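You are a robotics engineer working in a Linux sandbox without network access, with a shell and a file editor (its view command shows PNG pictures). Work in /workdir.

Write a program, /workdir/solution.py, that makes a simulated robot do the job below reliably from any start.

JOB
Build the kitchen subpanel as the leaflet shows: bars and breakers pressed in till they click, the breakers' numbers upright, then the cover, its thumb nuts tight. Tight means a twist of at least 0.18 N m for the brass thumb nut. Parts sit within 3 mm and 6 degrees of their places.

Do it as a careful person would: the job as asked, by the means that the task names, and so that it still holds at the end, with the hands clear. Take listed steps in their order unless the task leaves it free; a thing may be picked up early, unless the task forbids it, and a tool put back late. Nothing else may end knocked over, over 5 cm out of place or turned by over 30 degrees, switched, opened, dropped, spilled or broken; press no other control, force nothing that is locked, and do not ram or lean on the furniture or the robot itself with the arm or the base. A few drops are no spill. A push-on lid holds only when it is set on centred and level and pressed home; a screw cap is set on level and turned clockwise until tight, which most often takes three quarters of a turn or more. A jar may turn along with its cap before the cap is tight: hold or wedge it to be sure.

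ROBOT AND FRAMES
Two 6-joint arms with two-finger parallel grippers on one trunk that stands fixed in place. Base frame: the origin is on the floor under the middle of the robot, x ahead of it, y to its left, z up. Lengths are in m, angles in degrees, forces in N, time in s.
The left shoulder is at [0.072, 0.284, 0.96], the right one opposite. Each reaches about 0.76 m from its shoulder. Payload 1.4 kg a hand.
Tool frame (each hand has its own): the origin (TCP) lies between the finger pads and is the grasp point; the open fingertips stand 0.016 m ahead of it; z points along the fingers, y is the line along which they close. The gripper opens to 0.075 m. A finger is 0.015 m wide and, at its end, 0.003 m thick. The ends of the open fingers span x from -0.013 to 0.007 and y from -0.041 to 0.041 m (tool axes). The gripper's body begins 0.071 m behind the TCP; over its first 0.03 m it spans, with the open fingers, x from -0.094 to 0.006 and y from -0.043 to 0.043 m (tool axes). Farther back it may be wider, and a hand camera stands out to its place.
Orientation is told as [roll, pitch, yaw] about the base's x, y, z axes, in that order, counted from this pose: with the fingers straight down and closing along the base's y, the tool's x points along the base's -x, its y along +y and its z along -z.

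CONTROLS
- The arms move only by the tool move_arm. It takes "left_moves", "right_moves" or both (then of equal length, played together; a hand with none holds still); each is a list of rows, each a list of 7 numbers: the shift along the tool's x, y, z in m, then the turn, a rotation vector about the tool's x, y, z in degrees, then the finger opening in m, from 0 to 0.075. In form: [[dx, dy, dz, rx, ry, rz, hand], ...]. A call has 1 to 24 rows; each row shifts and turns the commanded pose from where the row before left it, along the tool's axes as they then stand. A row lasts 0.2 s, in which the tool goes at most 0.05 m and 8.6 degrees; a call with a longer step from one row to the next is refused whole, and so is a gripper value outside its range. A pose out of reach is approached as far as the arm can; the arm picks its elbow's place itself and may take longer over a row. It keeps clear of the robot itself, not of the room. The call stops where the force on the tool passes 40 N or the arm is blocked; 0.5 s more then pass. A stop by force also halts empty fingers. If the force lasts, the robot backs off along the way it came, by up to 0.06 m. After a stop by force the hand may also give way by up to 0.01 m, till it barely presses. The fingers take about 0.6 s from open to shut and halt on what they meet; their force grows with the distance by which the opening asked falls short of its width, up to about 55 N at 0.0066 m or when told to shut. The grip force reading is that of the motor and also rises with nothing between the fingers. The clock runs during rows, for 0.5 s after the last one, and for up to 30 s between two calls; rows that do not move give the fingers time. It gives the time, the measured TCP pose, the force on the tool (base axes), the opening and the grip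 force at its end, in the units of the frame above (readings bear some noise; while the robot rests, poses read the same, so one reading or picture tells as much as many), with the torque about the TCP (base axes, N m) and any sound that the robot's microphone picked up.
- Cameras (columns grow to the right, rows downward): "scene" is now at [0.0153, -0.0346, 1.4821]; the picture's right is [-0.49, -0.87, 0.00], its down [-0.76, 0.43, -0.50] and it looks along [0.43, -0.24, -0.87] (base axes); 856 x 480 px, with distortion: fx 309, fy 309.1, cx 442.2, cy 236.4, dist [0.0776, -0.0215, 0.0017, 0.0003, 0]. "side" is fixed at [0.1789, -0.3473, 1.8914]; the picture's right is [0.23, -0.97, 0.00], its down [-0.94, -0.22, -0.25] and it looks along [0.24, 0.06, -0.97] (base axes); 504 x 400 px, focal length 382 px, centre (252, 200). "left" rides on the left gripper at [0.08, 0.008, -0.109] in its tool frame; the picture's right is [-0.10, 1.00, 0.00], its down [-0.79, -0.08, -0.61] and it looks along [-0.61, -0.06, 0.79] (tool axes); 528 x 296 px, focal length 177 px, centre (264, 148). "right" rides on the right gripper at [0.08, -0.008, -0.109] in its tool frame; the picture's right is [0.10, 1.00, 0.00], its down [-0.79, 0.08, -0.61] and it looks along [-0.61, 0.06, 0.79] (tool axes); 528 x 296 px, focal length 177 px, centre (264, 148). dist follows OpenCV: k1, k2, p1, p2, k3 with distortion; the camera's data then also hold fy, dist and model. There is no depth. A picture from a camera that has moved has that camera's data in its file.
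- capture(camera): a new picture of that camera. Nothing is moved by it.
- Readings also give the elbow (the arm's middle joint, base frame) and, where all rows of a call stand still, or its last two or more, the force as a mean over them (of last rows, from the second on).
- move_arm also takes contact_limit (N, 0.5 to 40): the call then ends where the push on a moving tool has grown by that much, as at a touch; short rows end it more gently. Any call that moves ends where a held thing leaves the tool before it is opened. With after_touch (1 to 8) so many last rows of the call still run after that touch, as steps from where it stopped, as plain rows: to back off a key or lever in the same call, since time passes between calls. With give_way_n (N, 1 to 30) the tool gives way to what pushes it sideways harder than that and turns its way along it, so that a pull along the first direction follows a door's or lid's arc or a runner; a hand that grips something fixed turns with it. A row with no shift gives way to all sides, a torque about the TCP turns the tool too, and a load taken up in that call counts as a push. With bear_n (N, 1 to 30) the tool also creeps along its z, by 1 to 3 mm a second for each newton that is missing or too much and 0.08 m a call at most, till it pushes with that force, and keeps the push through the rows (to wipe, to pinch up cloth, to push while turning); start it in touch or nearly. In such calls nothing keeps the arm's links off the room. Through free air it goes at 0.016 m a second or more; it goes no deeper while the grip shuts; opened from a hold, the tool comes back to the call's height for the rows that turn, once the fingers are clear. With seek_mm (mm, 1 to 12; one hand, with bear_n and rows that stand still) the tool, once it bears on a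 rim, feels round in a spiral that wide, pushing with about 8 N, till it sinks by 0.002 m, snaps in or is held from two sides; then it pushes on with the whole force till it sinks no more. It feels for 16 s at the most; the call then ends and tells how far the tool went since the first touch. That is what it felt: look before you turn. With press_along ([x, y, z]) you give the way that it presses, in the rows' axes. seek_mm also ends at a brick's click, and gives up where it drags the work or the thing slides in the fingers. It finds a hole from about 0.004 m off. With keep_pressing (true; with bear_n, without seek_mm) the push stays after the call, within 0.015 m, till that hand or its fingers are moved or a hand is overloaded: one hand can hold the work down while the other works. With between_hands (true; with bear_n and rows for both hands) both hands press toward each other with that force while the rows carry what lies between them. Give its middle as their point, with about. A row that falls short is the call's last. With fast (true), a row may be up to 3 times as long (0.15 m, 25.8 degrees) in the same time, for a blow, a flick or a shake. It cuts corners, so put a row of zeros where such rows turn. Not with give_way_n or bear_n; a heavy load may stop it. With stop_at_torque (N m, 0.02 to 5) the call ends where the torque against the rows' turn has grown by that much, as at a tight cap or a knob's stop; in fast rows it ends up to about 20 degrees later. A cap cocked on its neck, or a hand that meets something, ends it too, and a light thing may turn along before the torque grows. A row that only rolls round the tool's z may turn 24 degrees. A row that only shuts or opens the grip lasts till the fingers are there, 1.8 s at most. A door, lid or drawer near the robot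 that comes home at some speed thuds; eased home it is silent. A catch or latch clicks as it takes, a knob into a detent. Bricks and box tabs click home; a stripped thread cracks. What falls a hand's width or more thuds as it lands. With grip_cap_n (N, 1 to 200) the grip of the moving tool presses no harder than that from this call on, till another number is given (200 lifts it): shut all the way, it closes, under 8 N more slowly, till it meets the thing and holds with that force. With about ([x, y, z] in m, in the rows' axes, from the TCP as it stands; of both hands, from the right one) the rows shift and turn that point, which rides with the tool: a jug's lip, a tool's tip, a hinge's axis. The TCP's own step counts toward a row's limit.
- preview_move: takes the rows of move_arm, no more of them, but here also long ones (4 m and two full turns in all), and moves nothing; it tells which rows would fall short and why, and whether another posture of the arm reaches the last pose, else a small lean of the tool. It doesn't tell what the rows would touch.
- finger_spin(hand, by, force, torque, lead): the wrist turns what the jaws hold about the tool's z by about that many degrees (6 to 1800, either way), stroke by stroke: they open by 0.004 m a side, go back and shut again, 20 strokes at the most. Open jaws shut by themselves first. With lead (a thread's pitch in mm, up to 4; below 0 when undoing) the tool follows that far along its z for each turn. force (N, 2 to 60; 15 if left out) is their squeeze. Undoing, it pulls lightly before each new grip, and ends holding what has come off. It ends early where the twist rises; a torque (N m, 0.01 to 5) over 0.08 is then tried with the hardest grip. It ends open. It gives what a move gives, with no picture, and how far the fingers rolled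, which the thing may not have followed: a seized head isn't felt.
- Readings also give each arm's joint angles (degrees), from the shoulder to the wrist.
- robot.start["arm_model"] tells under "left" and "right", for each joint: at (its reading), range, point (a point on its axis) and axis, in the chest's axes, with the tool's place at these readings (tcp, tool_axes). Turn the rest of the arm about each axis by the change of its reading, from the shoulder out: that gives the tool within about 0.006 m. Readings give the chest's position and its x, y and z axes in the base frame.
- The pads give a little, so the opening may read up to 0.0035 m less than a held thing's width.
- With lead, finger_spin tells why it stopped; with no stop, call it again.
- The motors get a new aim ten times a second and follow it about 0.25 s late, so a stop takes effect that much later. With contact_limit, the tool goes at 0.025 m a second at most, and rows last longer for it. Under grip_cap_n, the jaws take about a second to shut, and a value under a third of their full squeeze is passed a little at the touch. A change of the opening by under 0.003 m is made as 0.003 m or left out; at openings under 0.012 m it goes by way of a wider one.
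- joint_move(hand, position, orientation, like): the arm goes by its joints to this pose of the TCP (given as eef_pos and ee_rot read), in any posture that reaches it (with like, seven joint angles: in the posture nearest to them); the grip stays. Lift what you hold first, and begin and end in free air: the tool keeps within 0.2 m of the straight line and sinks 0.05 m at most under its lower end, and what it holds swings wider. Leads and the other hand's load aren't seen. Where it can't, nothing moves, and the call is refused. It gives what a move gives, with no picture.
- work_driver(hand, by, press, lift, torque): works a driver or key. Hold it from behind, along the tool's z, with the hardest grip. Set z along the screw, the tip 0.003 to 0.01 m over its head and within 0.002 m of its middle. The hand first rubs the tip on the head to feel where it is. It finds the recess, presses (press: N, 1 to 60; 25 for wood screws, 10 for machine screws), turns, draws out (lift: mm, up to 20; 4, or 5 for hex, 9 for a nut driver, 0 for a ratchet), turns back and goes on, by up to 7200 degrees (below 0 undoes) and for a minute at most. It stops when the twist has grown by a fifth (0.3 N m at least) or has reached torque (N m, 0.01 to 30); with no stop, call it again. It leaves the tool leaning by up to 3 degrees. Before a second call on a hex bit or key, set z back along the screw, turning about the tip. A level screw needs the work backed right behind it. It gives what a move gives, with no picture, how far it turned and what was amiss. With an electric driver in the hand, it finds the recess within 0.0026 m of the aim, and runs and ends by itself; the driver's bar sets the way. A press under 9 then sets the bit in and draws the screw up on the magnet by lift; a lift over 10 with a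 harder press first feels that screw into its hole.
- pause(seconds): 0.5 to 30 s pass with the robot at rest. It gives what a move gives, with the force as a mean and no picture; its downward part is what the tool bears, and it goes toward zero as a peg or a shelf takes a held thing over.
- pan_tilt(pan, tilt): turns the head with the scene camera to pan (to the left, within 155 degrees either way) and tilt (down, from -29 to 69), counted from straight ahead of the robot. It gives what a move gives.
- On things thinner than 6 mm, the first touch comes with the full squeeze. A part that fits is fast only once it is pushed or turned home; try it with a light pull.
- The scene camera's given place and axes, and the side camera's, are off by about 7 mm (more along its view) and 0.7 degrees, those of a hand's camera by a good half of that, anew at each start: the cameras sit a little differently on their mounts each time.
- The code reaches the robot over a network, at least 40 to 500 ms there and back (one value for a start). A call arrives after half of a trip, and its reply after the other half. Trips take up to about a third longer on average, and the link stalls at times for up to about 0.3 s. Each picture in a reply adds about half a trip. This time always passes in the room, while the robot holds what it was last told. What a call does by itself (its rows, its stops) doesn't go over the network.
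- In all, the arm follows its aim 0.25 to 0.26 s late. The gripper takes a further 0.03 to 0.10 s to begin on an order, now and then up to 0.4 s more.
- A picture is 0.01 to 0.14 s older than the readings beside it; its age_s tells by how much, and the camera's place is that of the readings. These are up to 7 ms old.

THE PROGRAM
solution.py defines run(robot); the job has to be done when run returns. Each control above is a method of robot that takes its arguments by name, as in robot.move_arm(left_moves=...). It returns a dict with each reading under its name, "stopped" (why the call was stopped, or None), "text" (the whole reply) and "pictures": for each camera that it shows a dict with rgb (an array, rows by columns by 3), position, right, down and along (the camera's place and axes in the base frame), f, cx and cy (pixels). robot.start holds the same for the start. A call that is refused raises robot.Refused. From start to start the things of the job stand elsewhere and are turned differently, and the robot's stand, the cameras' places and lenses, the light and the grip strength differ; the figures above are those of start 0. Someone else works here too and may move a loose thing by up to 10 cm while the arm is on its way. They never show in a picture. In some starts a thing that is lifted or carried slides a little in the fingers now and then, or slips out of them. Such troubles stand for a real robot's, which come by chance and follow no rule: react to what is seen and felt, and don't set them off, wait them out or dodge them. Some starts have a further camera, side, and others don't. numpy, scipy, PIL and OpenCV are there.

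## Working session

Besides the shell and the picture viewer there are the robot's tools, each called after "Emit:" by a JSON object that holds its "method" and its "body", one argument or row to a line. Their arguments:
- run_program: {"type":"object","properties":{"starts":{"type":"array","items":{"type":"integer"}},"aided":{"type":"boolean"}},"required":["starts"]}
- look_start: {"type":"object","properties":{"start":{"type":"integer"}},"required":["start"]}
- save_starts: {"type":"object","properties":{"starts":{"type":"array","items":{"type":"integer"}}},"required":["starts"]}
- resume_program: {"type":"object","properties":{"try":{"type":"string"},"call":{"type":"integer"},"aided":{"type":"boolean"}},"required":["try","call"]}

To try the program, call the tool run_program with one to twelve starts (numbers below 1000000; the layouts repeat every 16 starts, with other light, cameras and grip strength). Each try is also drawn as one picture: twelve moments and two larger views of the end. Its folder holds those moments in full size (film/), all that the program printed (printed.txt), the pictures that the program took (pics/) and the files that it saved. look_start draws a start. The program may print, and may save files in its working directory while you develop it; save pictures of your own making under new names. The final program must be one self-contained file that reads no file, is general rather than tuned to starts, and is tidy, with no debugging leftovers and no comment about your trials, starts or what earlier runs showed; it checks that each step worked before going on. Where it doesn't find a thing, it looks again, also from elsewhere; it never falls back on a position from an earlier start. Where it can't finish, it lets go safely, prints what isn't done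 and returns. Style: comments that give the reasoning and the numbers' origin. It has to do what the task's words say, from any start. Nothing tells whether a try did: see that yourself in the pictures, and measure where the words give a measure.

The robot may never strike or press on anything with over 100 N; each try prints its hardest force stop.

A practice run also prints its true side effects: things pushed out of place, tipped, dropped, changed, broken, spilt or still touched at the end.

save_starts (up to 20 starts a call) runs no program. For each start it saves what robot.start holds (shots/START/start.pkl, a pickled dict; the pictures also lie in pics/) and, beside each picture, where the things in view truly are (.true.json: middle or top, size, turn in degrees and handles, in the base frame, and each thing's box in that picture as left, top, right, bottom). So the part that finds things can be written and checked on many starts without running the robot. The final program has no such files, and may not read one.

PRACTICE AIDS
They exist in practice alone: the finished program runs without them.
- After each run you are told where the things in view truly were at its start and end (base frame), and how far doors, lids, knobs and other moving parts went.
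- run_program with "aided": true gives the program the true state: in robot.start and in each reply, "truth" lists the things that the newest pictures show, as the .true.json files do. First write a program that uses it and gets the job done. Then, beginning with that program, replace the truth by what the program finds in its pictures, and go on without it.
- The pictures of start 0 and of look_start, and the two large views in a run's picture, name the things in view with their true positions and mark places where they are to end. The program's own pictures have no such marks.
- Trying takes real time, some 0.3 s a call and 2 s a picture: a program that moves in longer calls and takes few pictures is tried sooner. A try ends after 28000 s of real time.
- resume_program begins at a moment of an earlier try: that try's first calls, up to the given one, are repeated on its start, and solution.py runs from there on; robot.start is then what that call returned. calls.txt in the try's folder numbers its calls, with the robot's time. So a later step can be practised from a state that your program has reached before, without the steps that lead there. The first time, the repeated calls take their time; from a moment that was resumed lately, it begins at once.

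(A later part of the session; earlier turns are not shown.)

```bash
cd /workdir; cat src/kin.py src/cam.py src/shapes.py src/edges.py src/hand.py src/parts.py
```

```text
import contextlib
import functools

import numpy as np
import cv2
import scipy.linalg
from scipy.spatial.transform import Rotation

rad = np.radians


def rot(axis, angle):
    """Rotation matrix (or a stack of them) about axis 0, 1 or 2."""
    angle = np.asarray(angle, float)
    R = np.zeros(angle.shape + (3, 3))
    i, j = (axis + 1) % 3, (axis + 2) % 3
    R[..., axis, axis] = 1
    R[..., i, i] = R[..., j, j] = np.cos(angle)
    R[..., j, i] = np.sin(angle)
    R[..., i, j] = -np.sin(angle)
    return R


def pose(p=(0, 0, 0), R=None):
    p = np.asarray(p, float)
    R = np.eye(3) if R is None else np.asarray(R, float)
    T = np.zeros(np.broadcast_shapes(p.shape[:-1], R.shape[:-2]) + (4, 4))
    T[..., :3, :3], T[..., :3, 3], T[..., 3, 3] = R, p, 1
    return T


def inv(T):
    Rt = np.swapaxes(T[..., :3, :3], -1, -2)
    return pose(-(Rt @ T[..., :3, 3:])[..., 0], Rt)


def apply(T, P):
    return np.asarray(P) @ np.swapaxes(T[..., :3, :3], -1, -2) + (T[:3, 3] if T.ndim == 2 else T[..., None, :3, 3])


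def expm(v):
    return cv2.Rodrigues(np.asarray(v, float))[0]


def logm(R):
    return Rotation.from_matrix(R).as_rotvec()


def twist(v):
    return pose(v[:3], expm(v[3:6]))


DOWN = np.diag([-1.0, 1.0, -1.0])
BASE = {"left": np.array([0.06, 0.3, 0.96]), "right": np.array([0.06, -0.3, 0.96])}
SHOULDER, UPPER, FORE, WRIST, HAND, CRANK = 0.02, 0.264, (0.245, 0.06), 0.074, 0.1663, 0.044
AXES = (2, 1, 1, 1, 0, 2)
LOW = rad([-148, -88, -88, -178, -88, -118])
HIGH = rad([148, 118, 85, -2, 88, 118])


def chain(hand, a):
    """Frames of the six joints and of the tool."""
    a = np.asarray(a, float)
    T, out = np.eye(4), []
    for k, p in enumerate([BASE[hand], (SHOULDER, 0, 0), (0, 0, UPPER), (FORE[0], 0, FORE[1]), (0, 0, -WRIST), (0, 0, 0)]):
        T = T @ pose(p, rot(AXES[k], a[..., k]))
        out.append(T)
    return out + [T @ pose((-CRANK, 0, -HAND), DOWN)]


def forward(hand, a):
    return chain(hand, a)[-1]


def jacobian(hand, a, point=(0, 0, 0)):
    """The shift of a point (tool frame) and the turn, in the base's axes, per radian of each joint."""
    frames = chain(hand, a)
    tip = (frames[-1][..., :3, :3] @ np.asarray(point, float)[..., None])[..., 0] + frames[-1][..., :3, 3]
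    return np.stack([np.concatenate([np.cross(F[..., :3, k], tip - F[..., :3, 3]), F[..., :3, k]], -1) for F, k in zip(frames, AXES)], -1)


def offset(A, B, point=(0, 0, 0)):
    """The shift of a point and the turn, in the base's axes, from pose A to pose B."""
    return np.r_[apply(B, point) - apply(A, point), logm(B[:3, :3] @ A[:3, :3].T)]


def inverse(hand, T):
    """Joint angles for tool poses, and the reach left over in m (below 0: out of reach)."""
    R = T[..., :3, :3] @ DOWN
    W = T[..., :3, 3] + R @ np.array([CRANK, 0, HAND]) - BASE[hand]
    a1 = np.arctan2(W[..., 1], W[..., 0])
    M = rot(2, -a1) @ R
    a5 = -np.arcsin(np.clip(M[..., 1, 2], -1, 1))
    phi = np.arctan2(M[..., 0, 2], M[..., 2, 2])
    a6 = np.arctan2(M[..., 1, 0], M[..., 1, 1])
    r = np.hypot(W[..., 0], W[..., 1]) - SHOULDER + WRIST * np.sin(phi)
    z = W[..., 2] + WRIST * np.cos(phi)
    fore, d = np.hypot(*FORE), np.hypot(r, z)
    bend = np.arccos(np.clip((d * d - UPPER ** 2 - fore ** 2) / (2 * UPPER * fore), -1, 1))
    a2 = np.arctan2(r, z) - np.arctan2(fore * np.sin(bend), UPPER + fore * np.cos(bend))
    a3 = bend - np.arctan2(*FORE)
    return np.stack([a1, a2, a3, phi - a2 - a3, a5, a6], -1), UPPER + fore - d


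def tool_pose(reply, hand):
    R = Rotation.from_euler("xyz", reply[hand + "_ee_rot"], degrees=True).as_matrix() @ DOWN
    return pose(reply[hand + "_eef_pos"], R)


def reading(reply, hand):
    """The joint angles in a reply. Angles come rounded to 0.1 degree and the place to 0.1 mm, so all are weighed together."""
    q, s = reply[hand + "_joint angles"], 1 if hand == "right" else -1
    q = rad([s * q[0], q[1], q[3] - 90, q[4] - 90, -s * (q[5] - 90), -s * q[6]])
    weights = np.repeat([rad(0.1) / 0.0001, 1], 3)
    J = jacobian(hand, q) * weights[:, None]
    return q + np.linalg.solve(J.T @ J + np.eye(6), J.T @ (offset(forward(hand, q), tool_pose(reply, hand)) * weights))
from kin import *


class Camera:
    """A new picture from the named camera, with its lens and its pose T (camera to base)."""

    def __init__(self, robot, name):
        picture = robot.capture(camera=name)["pictures"][name]
        self.name, self.rgb = name, picture["rgb"]
        u, _, v = np.linalg.svd(np.c_[picture["right"], picture["down"], picture["along"]])
        self.T = pose(picture["position"], u @ v)
        self.f = np.array([picture["f"], picture.get("fy", picture["f"])], float)
        self.c = np.array([picture["cx"], picture["cy"]], float) - 0.5
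        self.dist = np.array(picture.get("dist", np.zeros(5)), float)
        self.h, self.w = self.rgb.shape[:2]
        self.image = self.rgb.astype(np.float32)
        # Per pixel: whether the robot hides it, to what depth a part may be sought there, and how well known things explain it.
        self.hidden, self.free, self.explained = np.zeros((3, self.h, self.w), np.float32)
        self.bench = self.odds = None

    def pixels(self, Q):
        """Pixels of points given in the camera's own frame."""
        z = np.maximum(Q[..., 2], 1e-3)
        x, y = Q[..., 0] / z, Q[..., 1] / z
        if self.dist.any():
            k1, k2, p1, p2, k3 = self.dist.tolist()
            r2 = np.minimum(x * x + y * y, 3.5)
            g = 1 + r2 * (k1 + r2 * (k2 + r2 * k3))
            x, y = x * g + 2 * p1 * x * y + p2 * (r2 + 2 * x * x), y * g + 2 * p2 * x * y + p1 * (r2 + 2 * y * y)
        return np.stack([x * float(self.f[0]) + float(self.c[0]), y * float(self.f[1]) + float(self.c[1])], -1)

    def project(self, P):
        return self.pixels(apply(inv(self.T), P))

    def rays(self, uv):
        """Directions in the base frame through pixels."""
        uv = np.asarray(uv, float)
        xy = (uv - self.c) / self.f
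        if self.dist.any() and xy.size:
            xy = cv2.undistortPoints(xy.reshape(-1, 1, 2), np.eye(3), self.dist).reshape(uv.shape)
        return np.concatenate([xy, np.ones(uv.shape[:-1] + (1,))], -1) @ self.T[:3, :3].T

    def on_plane(self, uv, z):
        d = self.rays(uv)
        return self.T[:3, 3] + d * ((z - self.T[2, 3]) / np.minimum(d[..., 2], -1e-3))[..., None]
from cam import *

# Each paint's colour (RGB) on a top face and on a side face: medians over many pictures, scaled to one bench colour.
PAINT = dict(bench=((128, 107, 84), (70, 58, 45)), steel=((161, 159, 159), (82, 80, 79)), floor=((91, 90, 90), (45, 45, 45)),
             black=((82, 78, 77), (32, 29, 28)), body=((90, 86, 84), (38, 34, 30)), hole=((50, 45, 38), (25, 22, 20)),
             red=((192, 82, 76), (84, 30, 24)), blue=((88, 120, 176), (36, 46, 68)), green=((104, 154, 106), (38, 59, 35)),
             white=((220, 213, 207), (99, 92, 84)), tin=((198, 194, 192), (105, 96, 87)), brass=((190, 151, 74), (74, 51, 21)),
             copper=((193, 115, 72), (58, 24, 11)), yellow=((227, 183, 58), (100, 80, 25)), nut=((190, 151, 74), (74, 51, 21)))
PAINTS = list(PAINT)
COLOURS = np.array(list(PAINT.values()), float)


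def lit(paint, up):
    """The colour of a paint on faces whose normals point upward by so much."""
    return COLOURS[paint, 1] + (COLOURS[paint, 0] - COLOURS[paint, 1]) * np.maximum(up, 0)[:, None]


def block(paint, x, y, z, axis=-1):
    """A box by its spans in mm (one number: that far either way); with axis, the cylinder inside it."""
    spans = np.array([(-s, s) if np.isscalar(s) else sorted(s) for s in (x, y, z)]) / 1000
    return spans[:, 0], spans[:, 1], PAINTS.index(paint), axis


def disc(paint, x, y, r, z):
    return block(paint, (x - r, x + r), (y - r, y + r), z, 2)


def frame(paint, x, y, z, width):
    """Four blocks that make a rim with these outer spans."""
    (x0, x1), (y0, y1) = [(-s, s) if np.isscalar(s) else sorted(s) for s in (x, y)]
    return [block(paint, (x0, x0 + width), (y0, y1), z), block(paint, (x1 - width, x1), (y0, y1), z),
            block(paint, (x0 + width, x1 - width), (y0, y0 + width), z),
            block(paint, (x0 + width, x1 - width), (y1 - width, y1), z)]


class Shape:
    """A rigid thing made of blocks, with points along the edges that a camera can see."""

    def __init__(self, blocks, step=0.003):
        self.lo, self.hi, self.paint, self.axis = (np.array(v) for v in zip(*blocks))
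        self.low, self.high = self.lo.min(0), self.hi.max(0)
        points, tangents, across, owner = [], [], [], []
        for n, (lo, hi, _, axis) in enumerate(blocks):
            for k in range(3) if axis < 0 else [axis]:
                i, j = (k + 1) % 3, (k + 2) % 3
                I, J, K = np.eye(3)[[i, j, k]]
                if axis < 0:
                    count = int((hi[k] - lo[k]) / step + 0.25)
                    rows = [(a * I + b * J + (lo[k] + (hi[k] - lo[k]) * (m + 0.5) / count) * K, K, I)
                            for m in range(count) for a in (lo[i], hi[i]) for b in (lo[j], hi[j])]
                else:
                    r, mid = (hi[i] - lo[i]) / 2, (lo + hi) / 2 * (1 - K)
                    turns = np.linspace(0, 2 * np.pi, max(8, int(2 * np.pi * r / step)), endpoint=False)
                    rows = [(mid + r * (np.cos(a) * I + np.sin(a) * J) + h * K, np.cos(a) * J - np.sin(a) * I, K)
                            for a in turns for h in ([lo[k], hi[k]] if hi[k] - lo[k] > 0.0012 else [hi[k]])]
                for p, t, u in rows:
                    points.append(p), tangents.append(t), across.append(u), owner.append(n)
        P, D, U = np.array(points), np.array(tangents), np.array(across)
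        # An edge is real where the four quadrants around it are neither all filled nor one flat face of one paint.
        V = np.cross(D, U)
        q = np.array([self.paint_at(P + 4e-5 * (a * U + b * V)) for a, b in ((1, 1), (1, -1), (-1, -1), (-1, 1))])
        flat = ((q[0] == q[1]) & (q[2] == q[3])) | ((q[0] == q[3]) & (q[1] == q[2]))
        keep = ~flat & (q < 0).any(0)
        keep &= np.isin(np.arange(len(P)), np.unique(np.c_[P * 2000, np.abs(D) * 9].round(), axis=0, return_index=True)[1])
        self.points, self.tangents, self.owner = P[keep], D[keep], np.array(owner)[keep]

    def paint_at(self, P):
        out = np.full(len(P), -1)
        for lo, hi, paint, axis in zip(self.lo, self.hi, self.paint, self.axis):
            u = np.abs(2 * P - lo - hi) / (hi - lo)
            inside = (u < 1).all(1)
            if axis >= 0:
                inside &= (u * u).sum(1) - u[:, axis] ** 2 < 1
            out[inside] = paint
        return out

    def edges(self, eye):
        """Edge points with their directions, and the outlines of upright cylinders as seen from eye."""
        P, D, owner = [self.points], [self.tangents], [self.owner]
        for n in np.nonzero((self.axis == 2) & (self.hi[:, 2] - self.lo[:, 2] > 0.004))[0]:
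            lo, hi = self.lo[n], self.hi[n]
            mid, r = (lo + hi) / 2, (hi[0] - lo[0]) / 2
            d = eye[:2] - mid[:2]
            half = np.arccos(min(1.0, r / np.linalg.norm(d)))
            for a in np.arctan2(d[1], d[0]) + np.array([-half, half]):
                z = np.arange(lo[2] + 0.002, hi[2] - 0.001, 0.002)
                P.append(np.c_[np.tile(mid[:2] + r * np.array([np.cos(a), np.sin(a)]), (len(z), 1)), z])
                D.append(np.tile([0.0, 0, 1], (len(z), 1))), owner.append(np.full(len(z), n))
        return np.concatenate(P), np.concatenate(D), np.concatenate(owner)

    def cast(self, origin, rays):
        """Per ray: the distance to the first block, its paint and the normal there."""
        dist, paint, normal = np.full(len(rays), np.inf), np.full(len(rays), -1), np.zeros(rays.shape)
        w = 1 / np.where(np.abs(rays) < 1e-9, 1e-9, rays)
        a, b = (self.low - origin) * w, (self.high - origin) * w
        near = np.nonzero(np.maximum(np.minimum(a, b).max(1), 0) < np.maximum(a, b).min(1))[0]
        if not len(near):
            return dist, paint, normal
        d, w = rays[near], w[near]
        a, b = (self.lo - origin)[:, None] * w, (self.hi - origin)[:, None] * w
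        enter, leave = np.minimum(a, b), np.maximum(a, b)
        for n in np.nonzero(self.axis >= 0)[0]:
            ij = [k for k in range(3) if k != self.axis[n]]
            o, r = (origin - (self.lo[n] + self.hi[n]) / 2)[ij], (self.hi[n] - self.lo[n])[ij[0]] / 2
            A, B = (d[:, ij] ** 2).sum(1) + 1e-12, d[:, ij] @ o
            root = B * B - A * (o @ o - r * r)
            s = np.where(root > 0, np.sqrt(np.abs(root)), -1.0)
            enter[n][:, ij], leave[n][:, ij] = ((-B - s) / A)[:, None], ((-B + s) / A)[:, None]
        t = np.maximum(np.maximum(enter[..., 0], enter[..., 1]), enter[..., 2])
        t[(t > np.minimum(np.minimum(leave[..., 0], leave[..., 1]), leave[..., 2])) | (t < 0)] = np.inf
        first, rows = t.argmin(0), np.arange(len(near))
        face = enter[first, rows].argmax(1)
        dist[near], paint[near] = t[first, rows], self.paint[first]
        normal[near, face] = -np.sign(d[rows, face])
        return dist, paint, normal


def cast(origin, rays, things, bench):
    """Casts rays into (shape, pose) pairs on the bench: distance, paint, upward part of the normal, index of the thing."""
    dist = np.where(rays[:, 2] < 0, (bench - 0.002 - origin[2]) / np.minimum(rays[:, 2], -1e-9), 9.0)
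    paint, up, which = np.zeros(len(rays), int), np.ones(len(rays)), np.full(len(rays), -1)
    for k, (shape, T) in enumerate(things):
        t, p, n = shape.cast((origin - T[:3, 3]) @ T[:3, :3], rays @ T[:3, :3])
        hit = t < dist
        dist[hit], paint[hit], up[hit], which[hit] = t[hit], p[hit], n[hit] @ T[2, :3], k
    return dist, paint, up, which
from shapes import *


def sample(image, uv):
    """Bilinear samples of an image at pixel positions."""
    flat = np.asarray(uv, np.float32).reshape(-1, 2)
    padded = np.zeros(((len(flat) // 1024 + 1) * 1024, 2), np.float32)
    padded[:len(flat)] = flat
    out = cv2.remap(image, padded.reshape(-1, 1024, 2), None, cv2.INTER_LINEAR, borderMode=cv2.BORDER_REPLICATE)
    return out.reshape(len(padded), -1)[:len(flat)].reshape(uv.shape[:-1] + image.shape[2:])


class Edges:
    """The visible edge points of some of the things in a picture, and how they move with the poses."""

    def __init__(self, cam, things, tracked, bench):
        eye, found = cam.T[:3, 3], []
        for k in tracked:
            shape, T = things[k]
            P, D, owner = shape.edges(apply(inv(T), eye))
            found.append((P, apply(T, P), D @ T[:3, :3].T, np.full(len(P), k), owner))
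        P, X, D, which, owner = (np.concatenate(v) for v in zip(*found))
        Q = apply(inv(cam.T), X)
        uv = cam.pixels(Q)
        t = cam.project(X + 0.001 * D) - uv
        length = np.linalg.norm(t, axis=1) + 1e-9
        ok = (Q[:, 2] > 0.03) & (uv > 3).all(1) & (uv < (cam.w - 4, cam.h - 4)).all(1)
        ok &= length > 0.3 * 0.001 * cam.f[0] / np.maximum(Q[:, 2], 0.03)
        ok[ok] = sample(cam.hidden, uv[ok]) == 0
        rays = X[ok] - eye
        reach = np.linalg.norm(rays, axis=1)
        ok[ok] = cast(eye, rays / reach[:, None], things, bench)[0] > reach - 0.0008
        self.cam, self.things = cam, things
        self.P, self.Q, self.uv, self.which, self.owner = P[ok], Q[ok], uv[ok], which[ok], owner[ok]
        self.tangent = t[ok] / length[ok, None]
        self.normal = self.tangent[:, ::-1] * (-1, 1)
        self.count = len(self.uv)
        if self.count:
            sides, paints = [], []
            for s in (-0.6, 0.6):
                _, paint, up, _ = cast(eye, cam.rays(self.uv + s * self.normal), things, bench)
                sides.append(lit(paint, up)), paints.append(paint)
            self.paints, self.sides = np.array(paints).T, np.stack(sides, 1)
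            # Light changes a face's brightness by a third or so, its hue hardly: trust the hue part of a contrast more.
            contrast = sides[1] - sides[0]
            grey = contrast.mean(1, keepdims=True)
            doubt = 0.3 * np.hypot(sides[0].mean(1), sides[1].mean(1))[:, None]
            trust = grey ** 2 / (grey ** 2 + doubt ** 2)
            expected = 2.5 * (contrast - grey) + grey * trust
            size = np.linalg.norm(expected, axis=1, keepdims=True) + 1e-6
            self.expected, self.sure = expected / size, (size ** 2 / (size ** 2 + 15 ** 2))[:, 0]
            self.sure[(self.paints == PAINTS.index("nut")).any(1)] = 0

    def slopes(self, moved):
        """Pixels across each edge per twist: six columns for the camera, then six for each moved thing."""
        g = np.stack([((self.cam.pixels(self.Q + 1e-5 * e) - self.uv) * self.normal).sum(1) / 1e-5 for e in np.eye(3)], 1)
        columns = [-g, -np.cross(self.Q, g)]
        for k in moved:
            h = g @ (self.cam.T[:3, :3].T @ self.things[k][1][:3, :3]) * (self.which == k)[:, None]
            columns += [h, np.cross(self.P, h)]
        return np.concatenate(columns, 1)

    def responses(self, reach):
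        """How much the picture looks like each edge at half-pixel steps across it."""
        s = np.arange(-2 * reach - 2, 2 * reach + 3) / 2
        at = self.uv[:, None] + s[:, None] * self.normal[:, None]
        lines = [sample(self.cam.image, at + k * self.tangent[:, None]) for k in (-1.2, 0, 1.2)]
        profile = sum(lines) / 3
        g = (profile[:, 3:-1] - profile[:, 1:-3]) * 0.6 + (profile[:, 4:] - profile[:, :-4]) * 0.2
        lengthwise = np.linalg.norm((lines[2] - lines[0])[:, 2:-2], axis=2) / 2.4
        g = 2 * g - g.mean(2, keepdims=True)
        size = np.linalg.norm(g, axis=2)
        signed = np.maximum((g * self.expected[:, None]).sum(2), 0)
        strength = self.sure[:, None] * signed + (1 - self.sure[:, None]) * 0.7 * size
        strength *= size ** 2 / (size ** 2 + 3 * lengthwise ** 2 + 1)
        outside = (at < 0).any(2) | (at > (self.cam.w - 1, self.cam.h - 1)).any(2) | (sample(self.cam.hidden, at) > 0)
        strength[outside[:, 2:-2]] = 0
        return strength

    def peaks(self, reach):
        """Per edge: the offset (pixels) of the best nearby response, and a weight from 0 to 1 for its clearness."""
        r = self.responses(reach + 1)
        mid = r[:, 1:-1]
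        s = (np.arange(mid.shape[1]) - (mid.shape[1] - 1) / 2) / 2
        score = np.where((mid >= r[:, :-2]) & (mid > r[:, 2:]), mid / (mid + 12) * np.exp(-0.5 * (s / (0.6 * reach)) ** 2), 0)
        k, rows = score.argmax(1), np.arange(self.count)
        a, b, c = r[rows, k], r[rows, k + 1], r[rows, k + 2]
        offset = s[k] + 0.25 * (a - c) / np.minimum(a - 2 * b + c, -1e-6)
        good = score[rows, k] > 0
        return np.where(good, offset, 0), good * b * b / (b * b + 8 ** 2)


def search(table, slopes, mean, root, rng):
    """The twist mean + root @ z, z standard normal, that puts the edges on the best responses."""
    table = table / (table + 10)
    peak = np.maximum(table - cv2.blur(table, (13, 1)), 0)
    gain = 1 / np.sqrt(len(table)) * 6
    A, b, rows = (2 * slopes @ root).T.astype(np.float32), 2 * slopes @ mean + (table.shape[1] - 1) / 2, np.arange(len(table))
    pixels = np.sqrt((A ** 2).mean(1)) / 2 + 1e-6
    # Directions that move the edges alike are mixed, so that the steps stay even in the picture.
    spread, axes = np.linalg.eigh(A @ A.T / 4 / len(table))
    z = np.r_[np.zeros((1, len(pixels))), rng.normal(size=(3000, len(pixels)))]
    for blur in (3.0, 2.2, 1.6, 1.2, 0.8, 0.6, 0.4):
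        smooth = np.pad(cv2.GaussianBlur(peak, (0, 1), blur * 1.5) * (1 + blur), ((0, 0), (1, 1)))
        cells = np.clip(z.astype(np.float32) @ A + (b + 1.5).astype(np.float32), 0, smooth.shape[1] - 1).astype(np.int32)
        score = gain * smooth.ravel()[cells + rows * smooth.shape[1]].sum(1) - 0.5 * (z * z).sum(1)
        best = z[np.argsort(-score)[:60]]
        steps = rng.normal(size=(1200, len(pixels))) * np.minimum(0.4 * blur / np.sqrt(np.abs(spread) + 1e-9), 0.3) @ axes.T
        z = np.r_[best, np.tile(best, (20, 1)) + steps]
    return mean + root @ best[0]


class Fit:
    """Moves the camera and the moved things (indices) till the tracked things' edges lie on the picture's.

    root: the prior's spread; the twists of camera and things are root @ z with z standard normal."""

    def __init__(self, cam, things, tracked, moved, root, bench, wide=True):
        rng = np.random.default_rng(0)
        start, self.things = (cam.T, list(things)), list(things)
        # The share of each thing's edges, and of them all, that the picture bears out.
        self.x, self.count, self.share, self.borne = np.zeros(len(root)), 0, np.zeros(len(things)), 0.0
        self.spread = root @ root.T
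        for stage, reach in enumerate(([None, None] if wide else [3]) + [2, 2, 1.5]):
            e = Edges(cam, self.things, tracked, bench)
            if e.count < 8:
                break
            J = e.slopes(moved)
            if reach is None:
                some = rng.permutation(e.count)[:500]
                width = int(np.clip(3 * np.percentile(np.linalg.norm(J @ root, axis=1), 80), 3, 30))
                if stage == 1 and np.abs(J @ self.x).max() < 4:
                    continue
                self.x = self.x + search(e.responses(width)[some].astype(np.float32), J[some], -self.x, root, rng)
            else:
                offset, clear = e.peaks(reach)
                A, b, x = J @ root, offset + J @ self.x, self.x
                for scale in (0.5 * reach, 0.35 * reach, 0.3 * reach):
                    miss = b - J @ x
                    w = clear / (1 + (miss / scale) ** 2) ** 2
                    # Neighbouring points share their errors: count each as good to one pixel only.
                    H = A.T @ (A * w[:, None]) + np.eye(A.shape[1])
                    x = root @ np.linalg.solve(H, A.T @ (w * b))
                self.x, self.spread, self.count, self.edges = x, root @ np.linalg.solve(H, root.T), e.count, e
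                self.miss, self.weight = b - J @ x, w
                hit = clear * (np.abs(self.miss) < 1)
                self.borne = hit.mean()
                self.share = np.bincount(e.which, hit, len(things)) / np.maximum(np.bincount(e.which, minlength=len(things)), 1)
            cam.T = start[0] @ twist(self.x[:6])
            for n, k in enumerate(moved):
                self.things[k] = (things[k][0], things[k][1] @ twist(self.x[6 * n + 6:6 * n + 12]))
from edges import *

# A finger from tip to root: z, its x span and its thickness (tool axes, m), measured in pictures of the gripper.
FINGER = np.array([(16, -6, 5.5, 2.6), (5, -15.5, 6, 4.4), (-10, -29, 6, 7.8), (-25, -42, 6, 12.8), (-45, -62, 6, 22),
                   (-58, -80, 6, 29), (-72, -94, 6, 29)]) / 1000
# A finger's outline as its own camera sees it: up the inner edge, over the tip, down the outer edge (x, y from the pad, z).
OUTLINE = np.array([(-42.2, 1.8, -25), (-28.7, 0.8, -10), (-15.4, 0, 5), (-5.8, 0, 15), (4.4, 0.2, 16), (5.5, 2.5, 15.5),
                    (5.6, 4.3, 6), (4.6, 7.3, -8), (5.8, 12.6, -25)]) / 1000


def mount(hand):
    """The hand camera's nominal pose in the tool frame."""
    s = 1 if hand == "right" else -1
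    u, _, v = np.linalg.svd([[0.0975 * s, -0.787, -0.6093], [0.9952, 0.077 * s, 0.0597 * s], [0, -0.612, 0.7908]])
    return pose((0.08, -0.008 * s, -0.109), u @ v)


def hide_gripper(cam, to_tool, width):
    """Marks the pixels that the gripper covers in its own camera's picture."""
    mask, back = np.zeros((cam.h, cam.w), np.uint8), inv(to_tool)
    solids = [[(x, y, z) for x in (-0.094, 0.006) for y in (-0.045, 0.045) for z in (-0.068, -0.1)],
              [(x, y, z) for x in (-0.094, 0.006) for y in (-width / 2 - 0.029, 0.047 - width / 2) for z in (-0.058, -0.072)]]
    for side in (-1, 1):
        rings = [[(x, side * (width / 2 + y), z) for x in (x0, x1) for y in (0, thick)] for z, x0, x1, thick in FINGER]
        solids += [a + b for a, b in zip(rings, rings[1:])]
    for corners in solids:
        cv2.fillConvexPoly(mask, cv2.convexHull(cam.pixels(apply(back, corners)).round().astype(np.int32)), 1)
    mask[235:] = 1
    cam.hidden = cv2.dilate(mask, np.ones((5, 5), np.uint8)).astype(np.float32)


def true_mount(hand, cams, width):
    """The camera's true pose in the tool frame. The fingers are what stays put and dark over its pictures."""
    grey = np.sort([cam.rgb.mean(2, dtype=np.float32) for cam in cams], 0)[len(cams) // 2:].mean(0)
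    along = np.array([np.linspace(a, b, 11) for a, b in zip(OUTLINE, OUTLINE[1:])]) + (0, width / 2, 0)
    P, ahead = along[:, 1::2].reshape(-1, 3), along[:, 2::2].reshape(-1, 3)
    P, tangent = np.r_[P, P * (1, -1, 1)], np.r_[ahead - P, (P - ahead) * (1, -1, 1)] * 0.01
    nominal, x, spread = mount(hand), np.zeros(6), np.array([0.004] * 3 + [0.003] * 3)

    def pixels(points, x):
        return cams[0].pixels(apply(inv(nominal @ twist(x)), points))

    normal = (pixels(P + tangent, x) - pixels(P, x))[:, ::-1] * (1, -1)
    normal /= np.linalg.norm(normal, axis=1, keepdims=True)
    # First the best of all shifts up to 13 mm, on a blurred picture; then least squares on the sharp one.
    shifts = np.stack(np.meshgrid(*[np.arange(-9, 10) * 0.0015] * 3), -1).reshape(-1, 1, 3)
    uv, soft = cams[0].pixels(apply(inv(nominal), P) - shifts), cv2.GaussianBlur(np.log(grey + 20), (0, 0), 1.2)
    x[:3] = shifts[np.tanh(3 * (sample(soft, uv + 1.5 * normal) - sample(soft, uv - 1.5 * normal))).sum(1).argmax(), 0]
    for reach in (3, 2, 2, 2):
        uv, s = pixels(P, x), np.arange(-reach, reach + 0.1, 0.25)
        at = uv[:, None] + s[:, None] * normal[:, None]
        rise = sample(grey, at + 0.7 * normal[:, None]) - sample(grey, at - 0.7 * normal[:, None])
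        top = np.maximum(rise - 0.5 * rise.max(1, keepdims=True), 0)
        miss = (top * s).sum(1) / (top.sum(1) + 1e-9)
        w = np.clip(rise.max(1) / 20, 0, 1) ** 2 / (0.5 ** 2 + miss ** 2)
        J = np.array([((pixels(P, x + 1e-5 * e) - uv) * normal).sum(1) / 1e-5 for e in np.eye(6)]).T
        x += np.linalg.solve(J.T @ (J * w[:, None]) + np.diag(spread ** -2), J.T @ (w * miss) - x / spread ** 2)
    return nominal @ twist(x)
from hand import *

# The box, measured in close pictures (mm). Its frame: middle of its foot, x away from the robot, y to the left.
PITCH, TRAY_FLOOR, POCKET_FLOOR, RIM, STUD_TIP = 25.4, 14, 24, 62, 78
STUDS = [(x, y) for x in (82, -82) for y in (132, -132)]
POCKETS = [(68, 0, 50), (-68, 58, 35), (-68, -58, 35)]  # middle, and half the length of its bar


def box_blocks():
    blocks = frame("steel", 100, 150, (0, RIM), 3)
    blocks += [block("floor", 97, 147, (0, 3)), block("black", 43, 131.6, (3, TRAY_FLOOR))]
    blocks += frame("black", 43, 131.6, (TRAY_FLOOR, 17.5), 4.4) + frame("black", 43, 131.6, (17.5, 20.3), 0.6)
    for x, y in STUDS:
        sx, sy = np.sign(x), np.sign(y)
        blocks += [block("steel", (67 * sx, 97 * sx), (117 * sy, 147 * sy), (RIM - 2, RIM)), disc("tin", x, y, 2.8, (RIM, STUD_TIP))]
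    for x, y, half in POCKETS:
        xs, ys = (x - 10.8, x + 10.8), (y - half - 4, y + half + 4)
        blocks += [block("black", xs, ys, (3, POCKET_FLOOR))]
        blocks += frame("black", xs, ys, (POCKET_FLOOR, 24.6), 3.3) + frame("black", xs, ys, (24.6, 27.5), 0.6)
    blocks += [block("copper", (3.8, 24.2), 125.4, (TRAY_FLOOR, TRAY_FLOOR + 0.3))]
    return blocks + [block("copper", 22.5, (y - 0.8, y + 0.8), (TRAY_FLOOR, 26.7)) for y in (np.arange(10) - 4.5) * PITCH]


BOX = Shape(box_blocks(), 0.004)


def breaker_blocks(paint, poles):
    """A breaker in its own frame: middle of its foot, x from the toggle towards the number."""
    half, toggle = poles * PITCH / 2 - 0.4, 5.3 + (poles - 1) * PITCH / 2
    return [block("body", 38, half, (0, 44.3)), block(paint, 20, half, (44.3, 60.3)),
            block("black", (-12.8, -5.6), toggle, (60.3, 68.3))] + [
        disc("brass", -29, (k - (poles - 1) / 2) * PITCH, 3.5, (44.3, 44.8)) for k in range(poles)]


def bar_blocks(paint, half):
    return [block("black", 7, half, (0, 7)), block(paint, 7, half, (7, 23))]


def cover_blocks():
    blocks = [block("steel", (22.3 * s, 100 * s), 150, (0, 2)) for s in (-1, 1)]
    blocks += [block("steel", 22.3, (128.7 * s, 150 * s), (0, 2)) for s in (-1, 1)]
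    blocks += [block("body", (34.5 * s, 45.5 * s), 24.5, (2, 19.5)) for s in (-1, 1)]
    blocks += [block("yellow", (58, 88), 55, (2, 2.1)), block("white", (-88, -58), 55, (2, 2.1))]
    return blocks + [disc("bench", x, y, 3.8, (2, 2.1)) for x, y in STUDS]


def nut_blocks():
    return [disc("nut", 0, 0, 8, (0, 3.6)), disc("nut", 0, 0, 13, (3.6, 15)), disc("hole", 0, 0, 3.3, (15, 15.1))]
```

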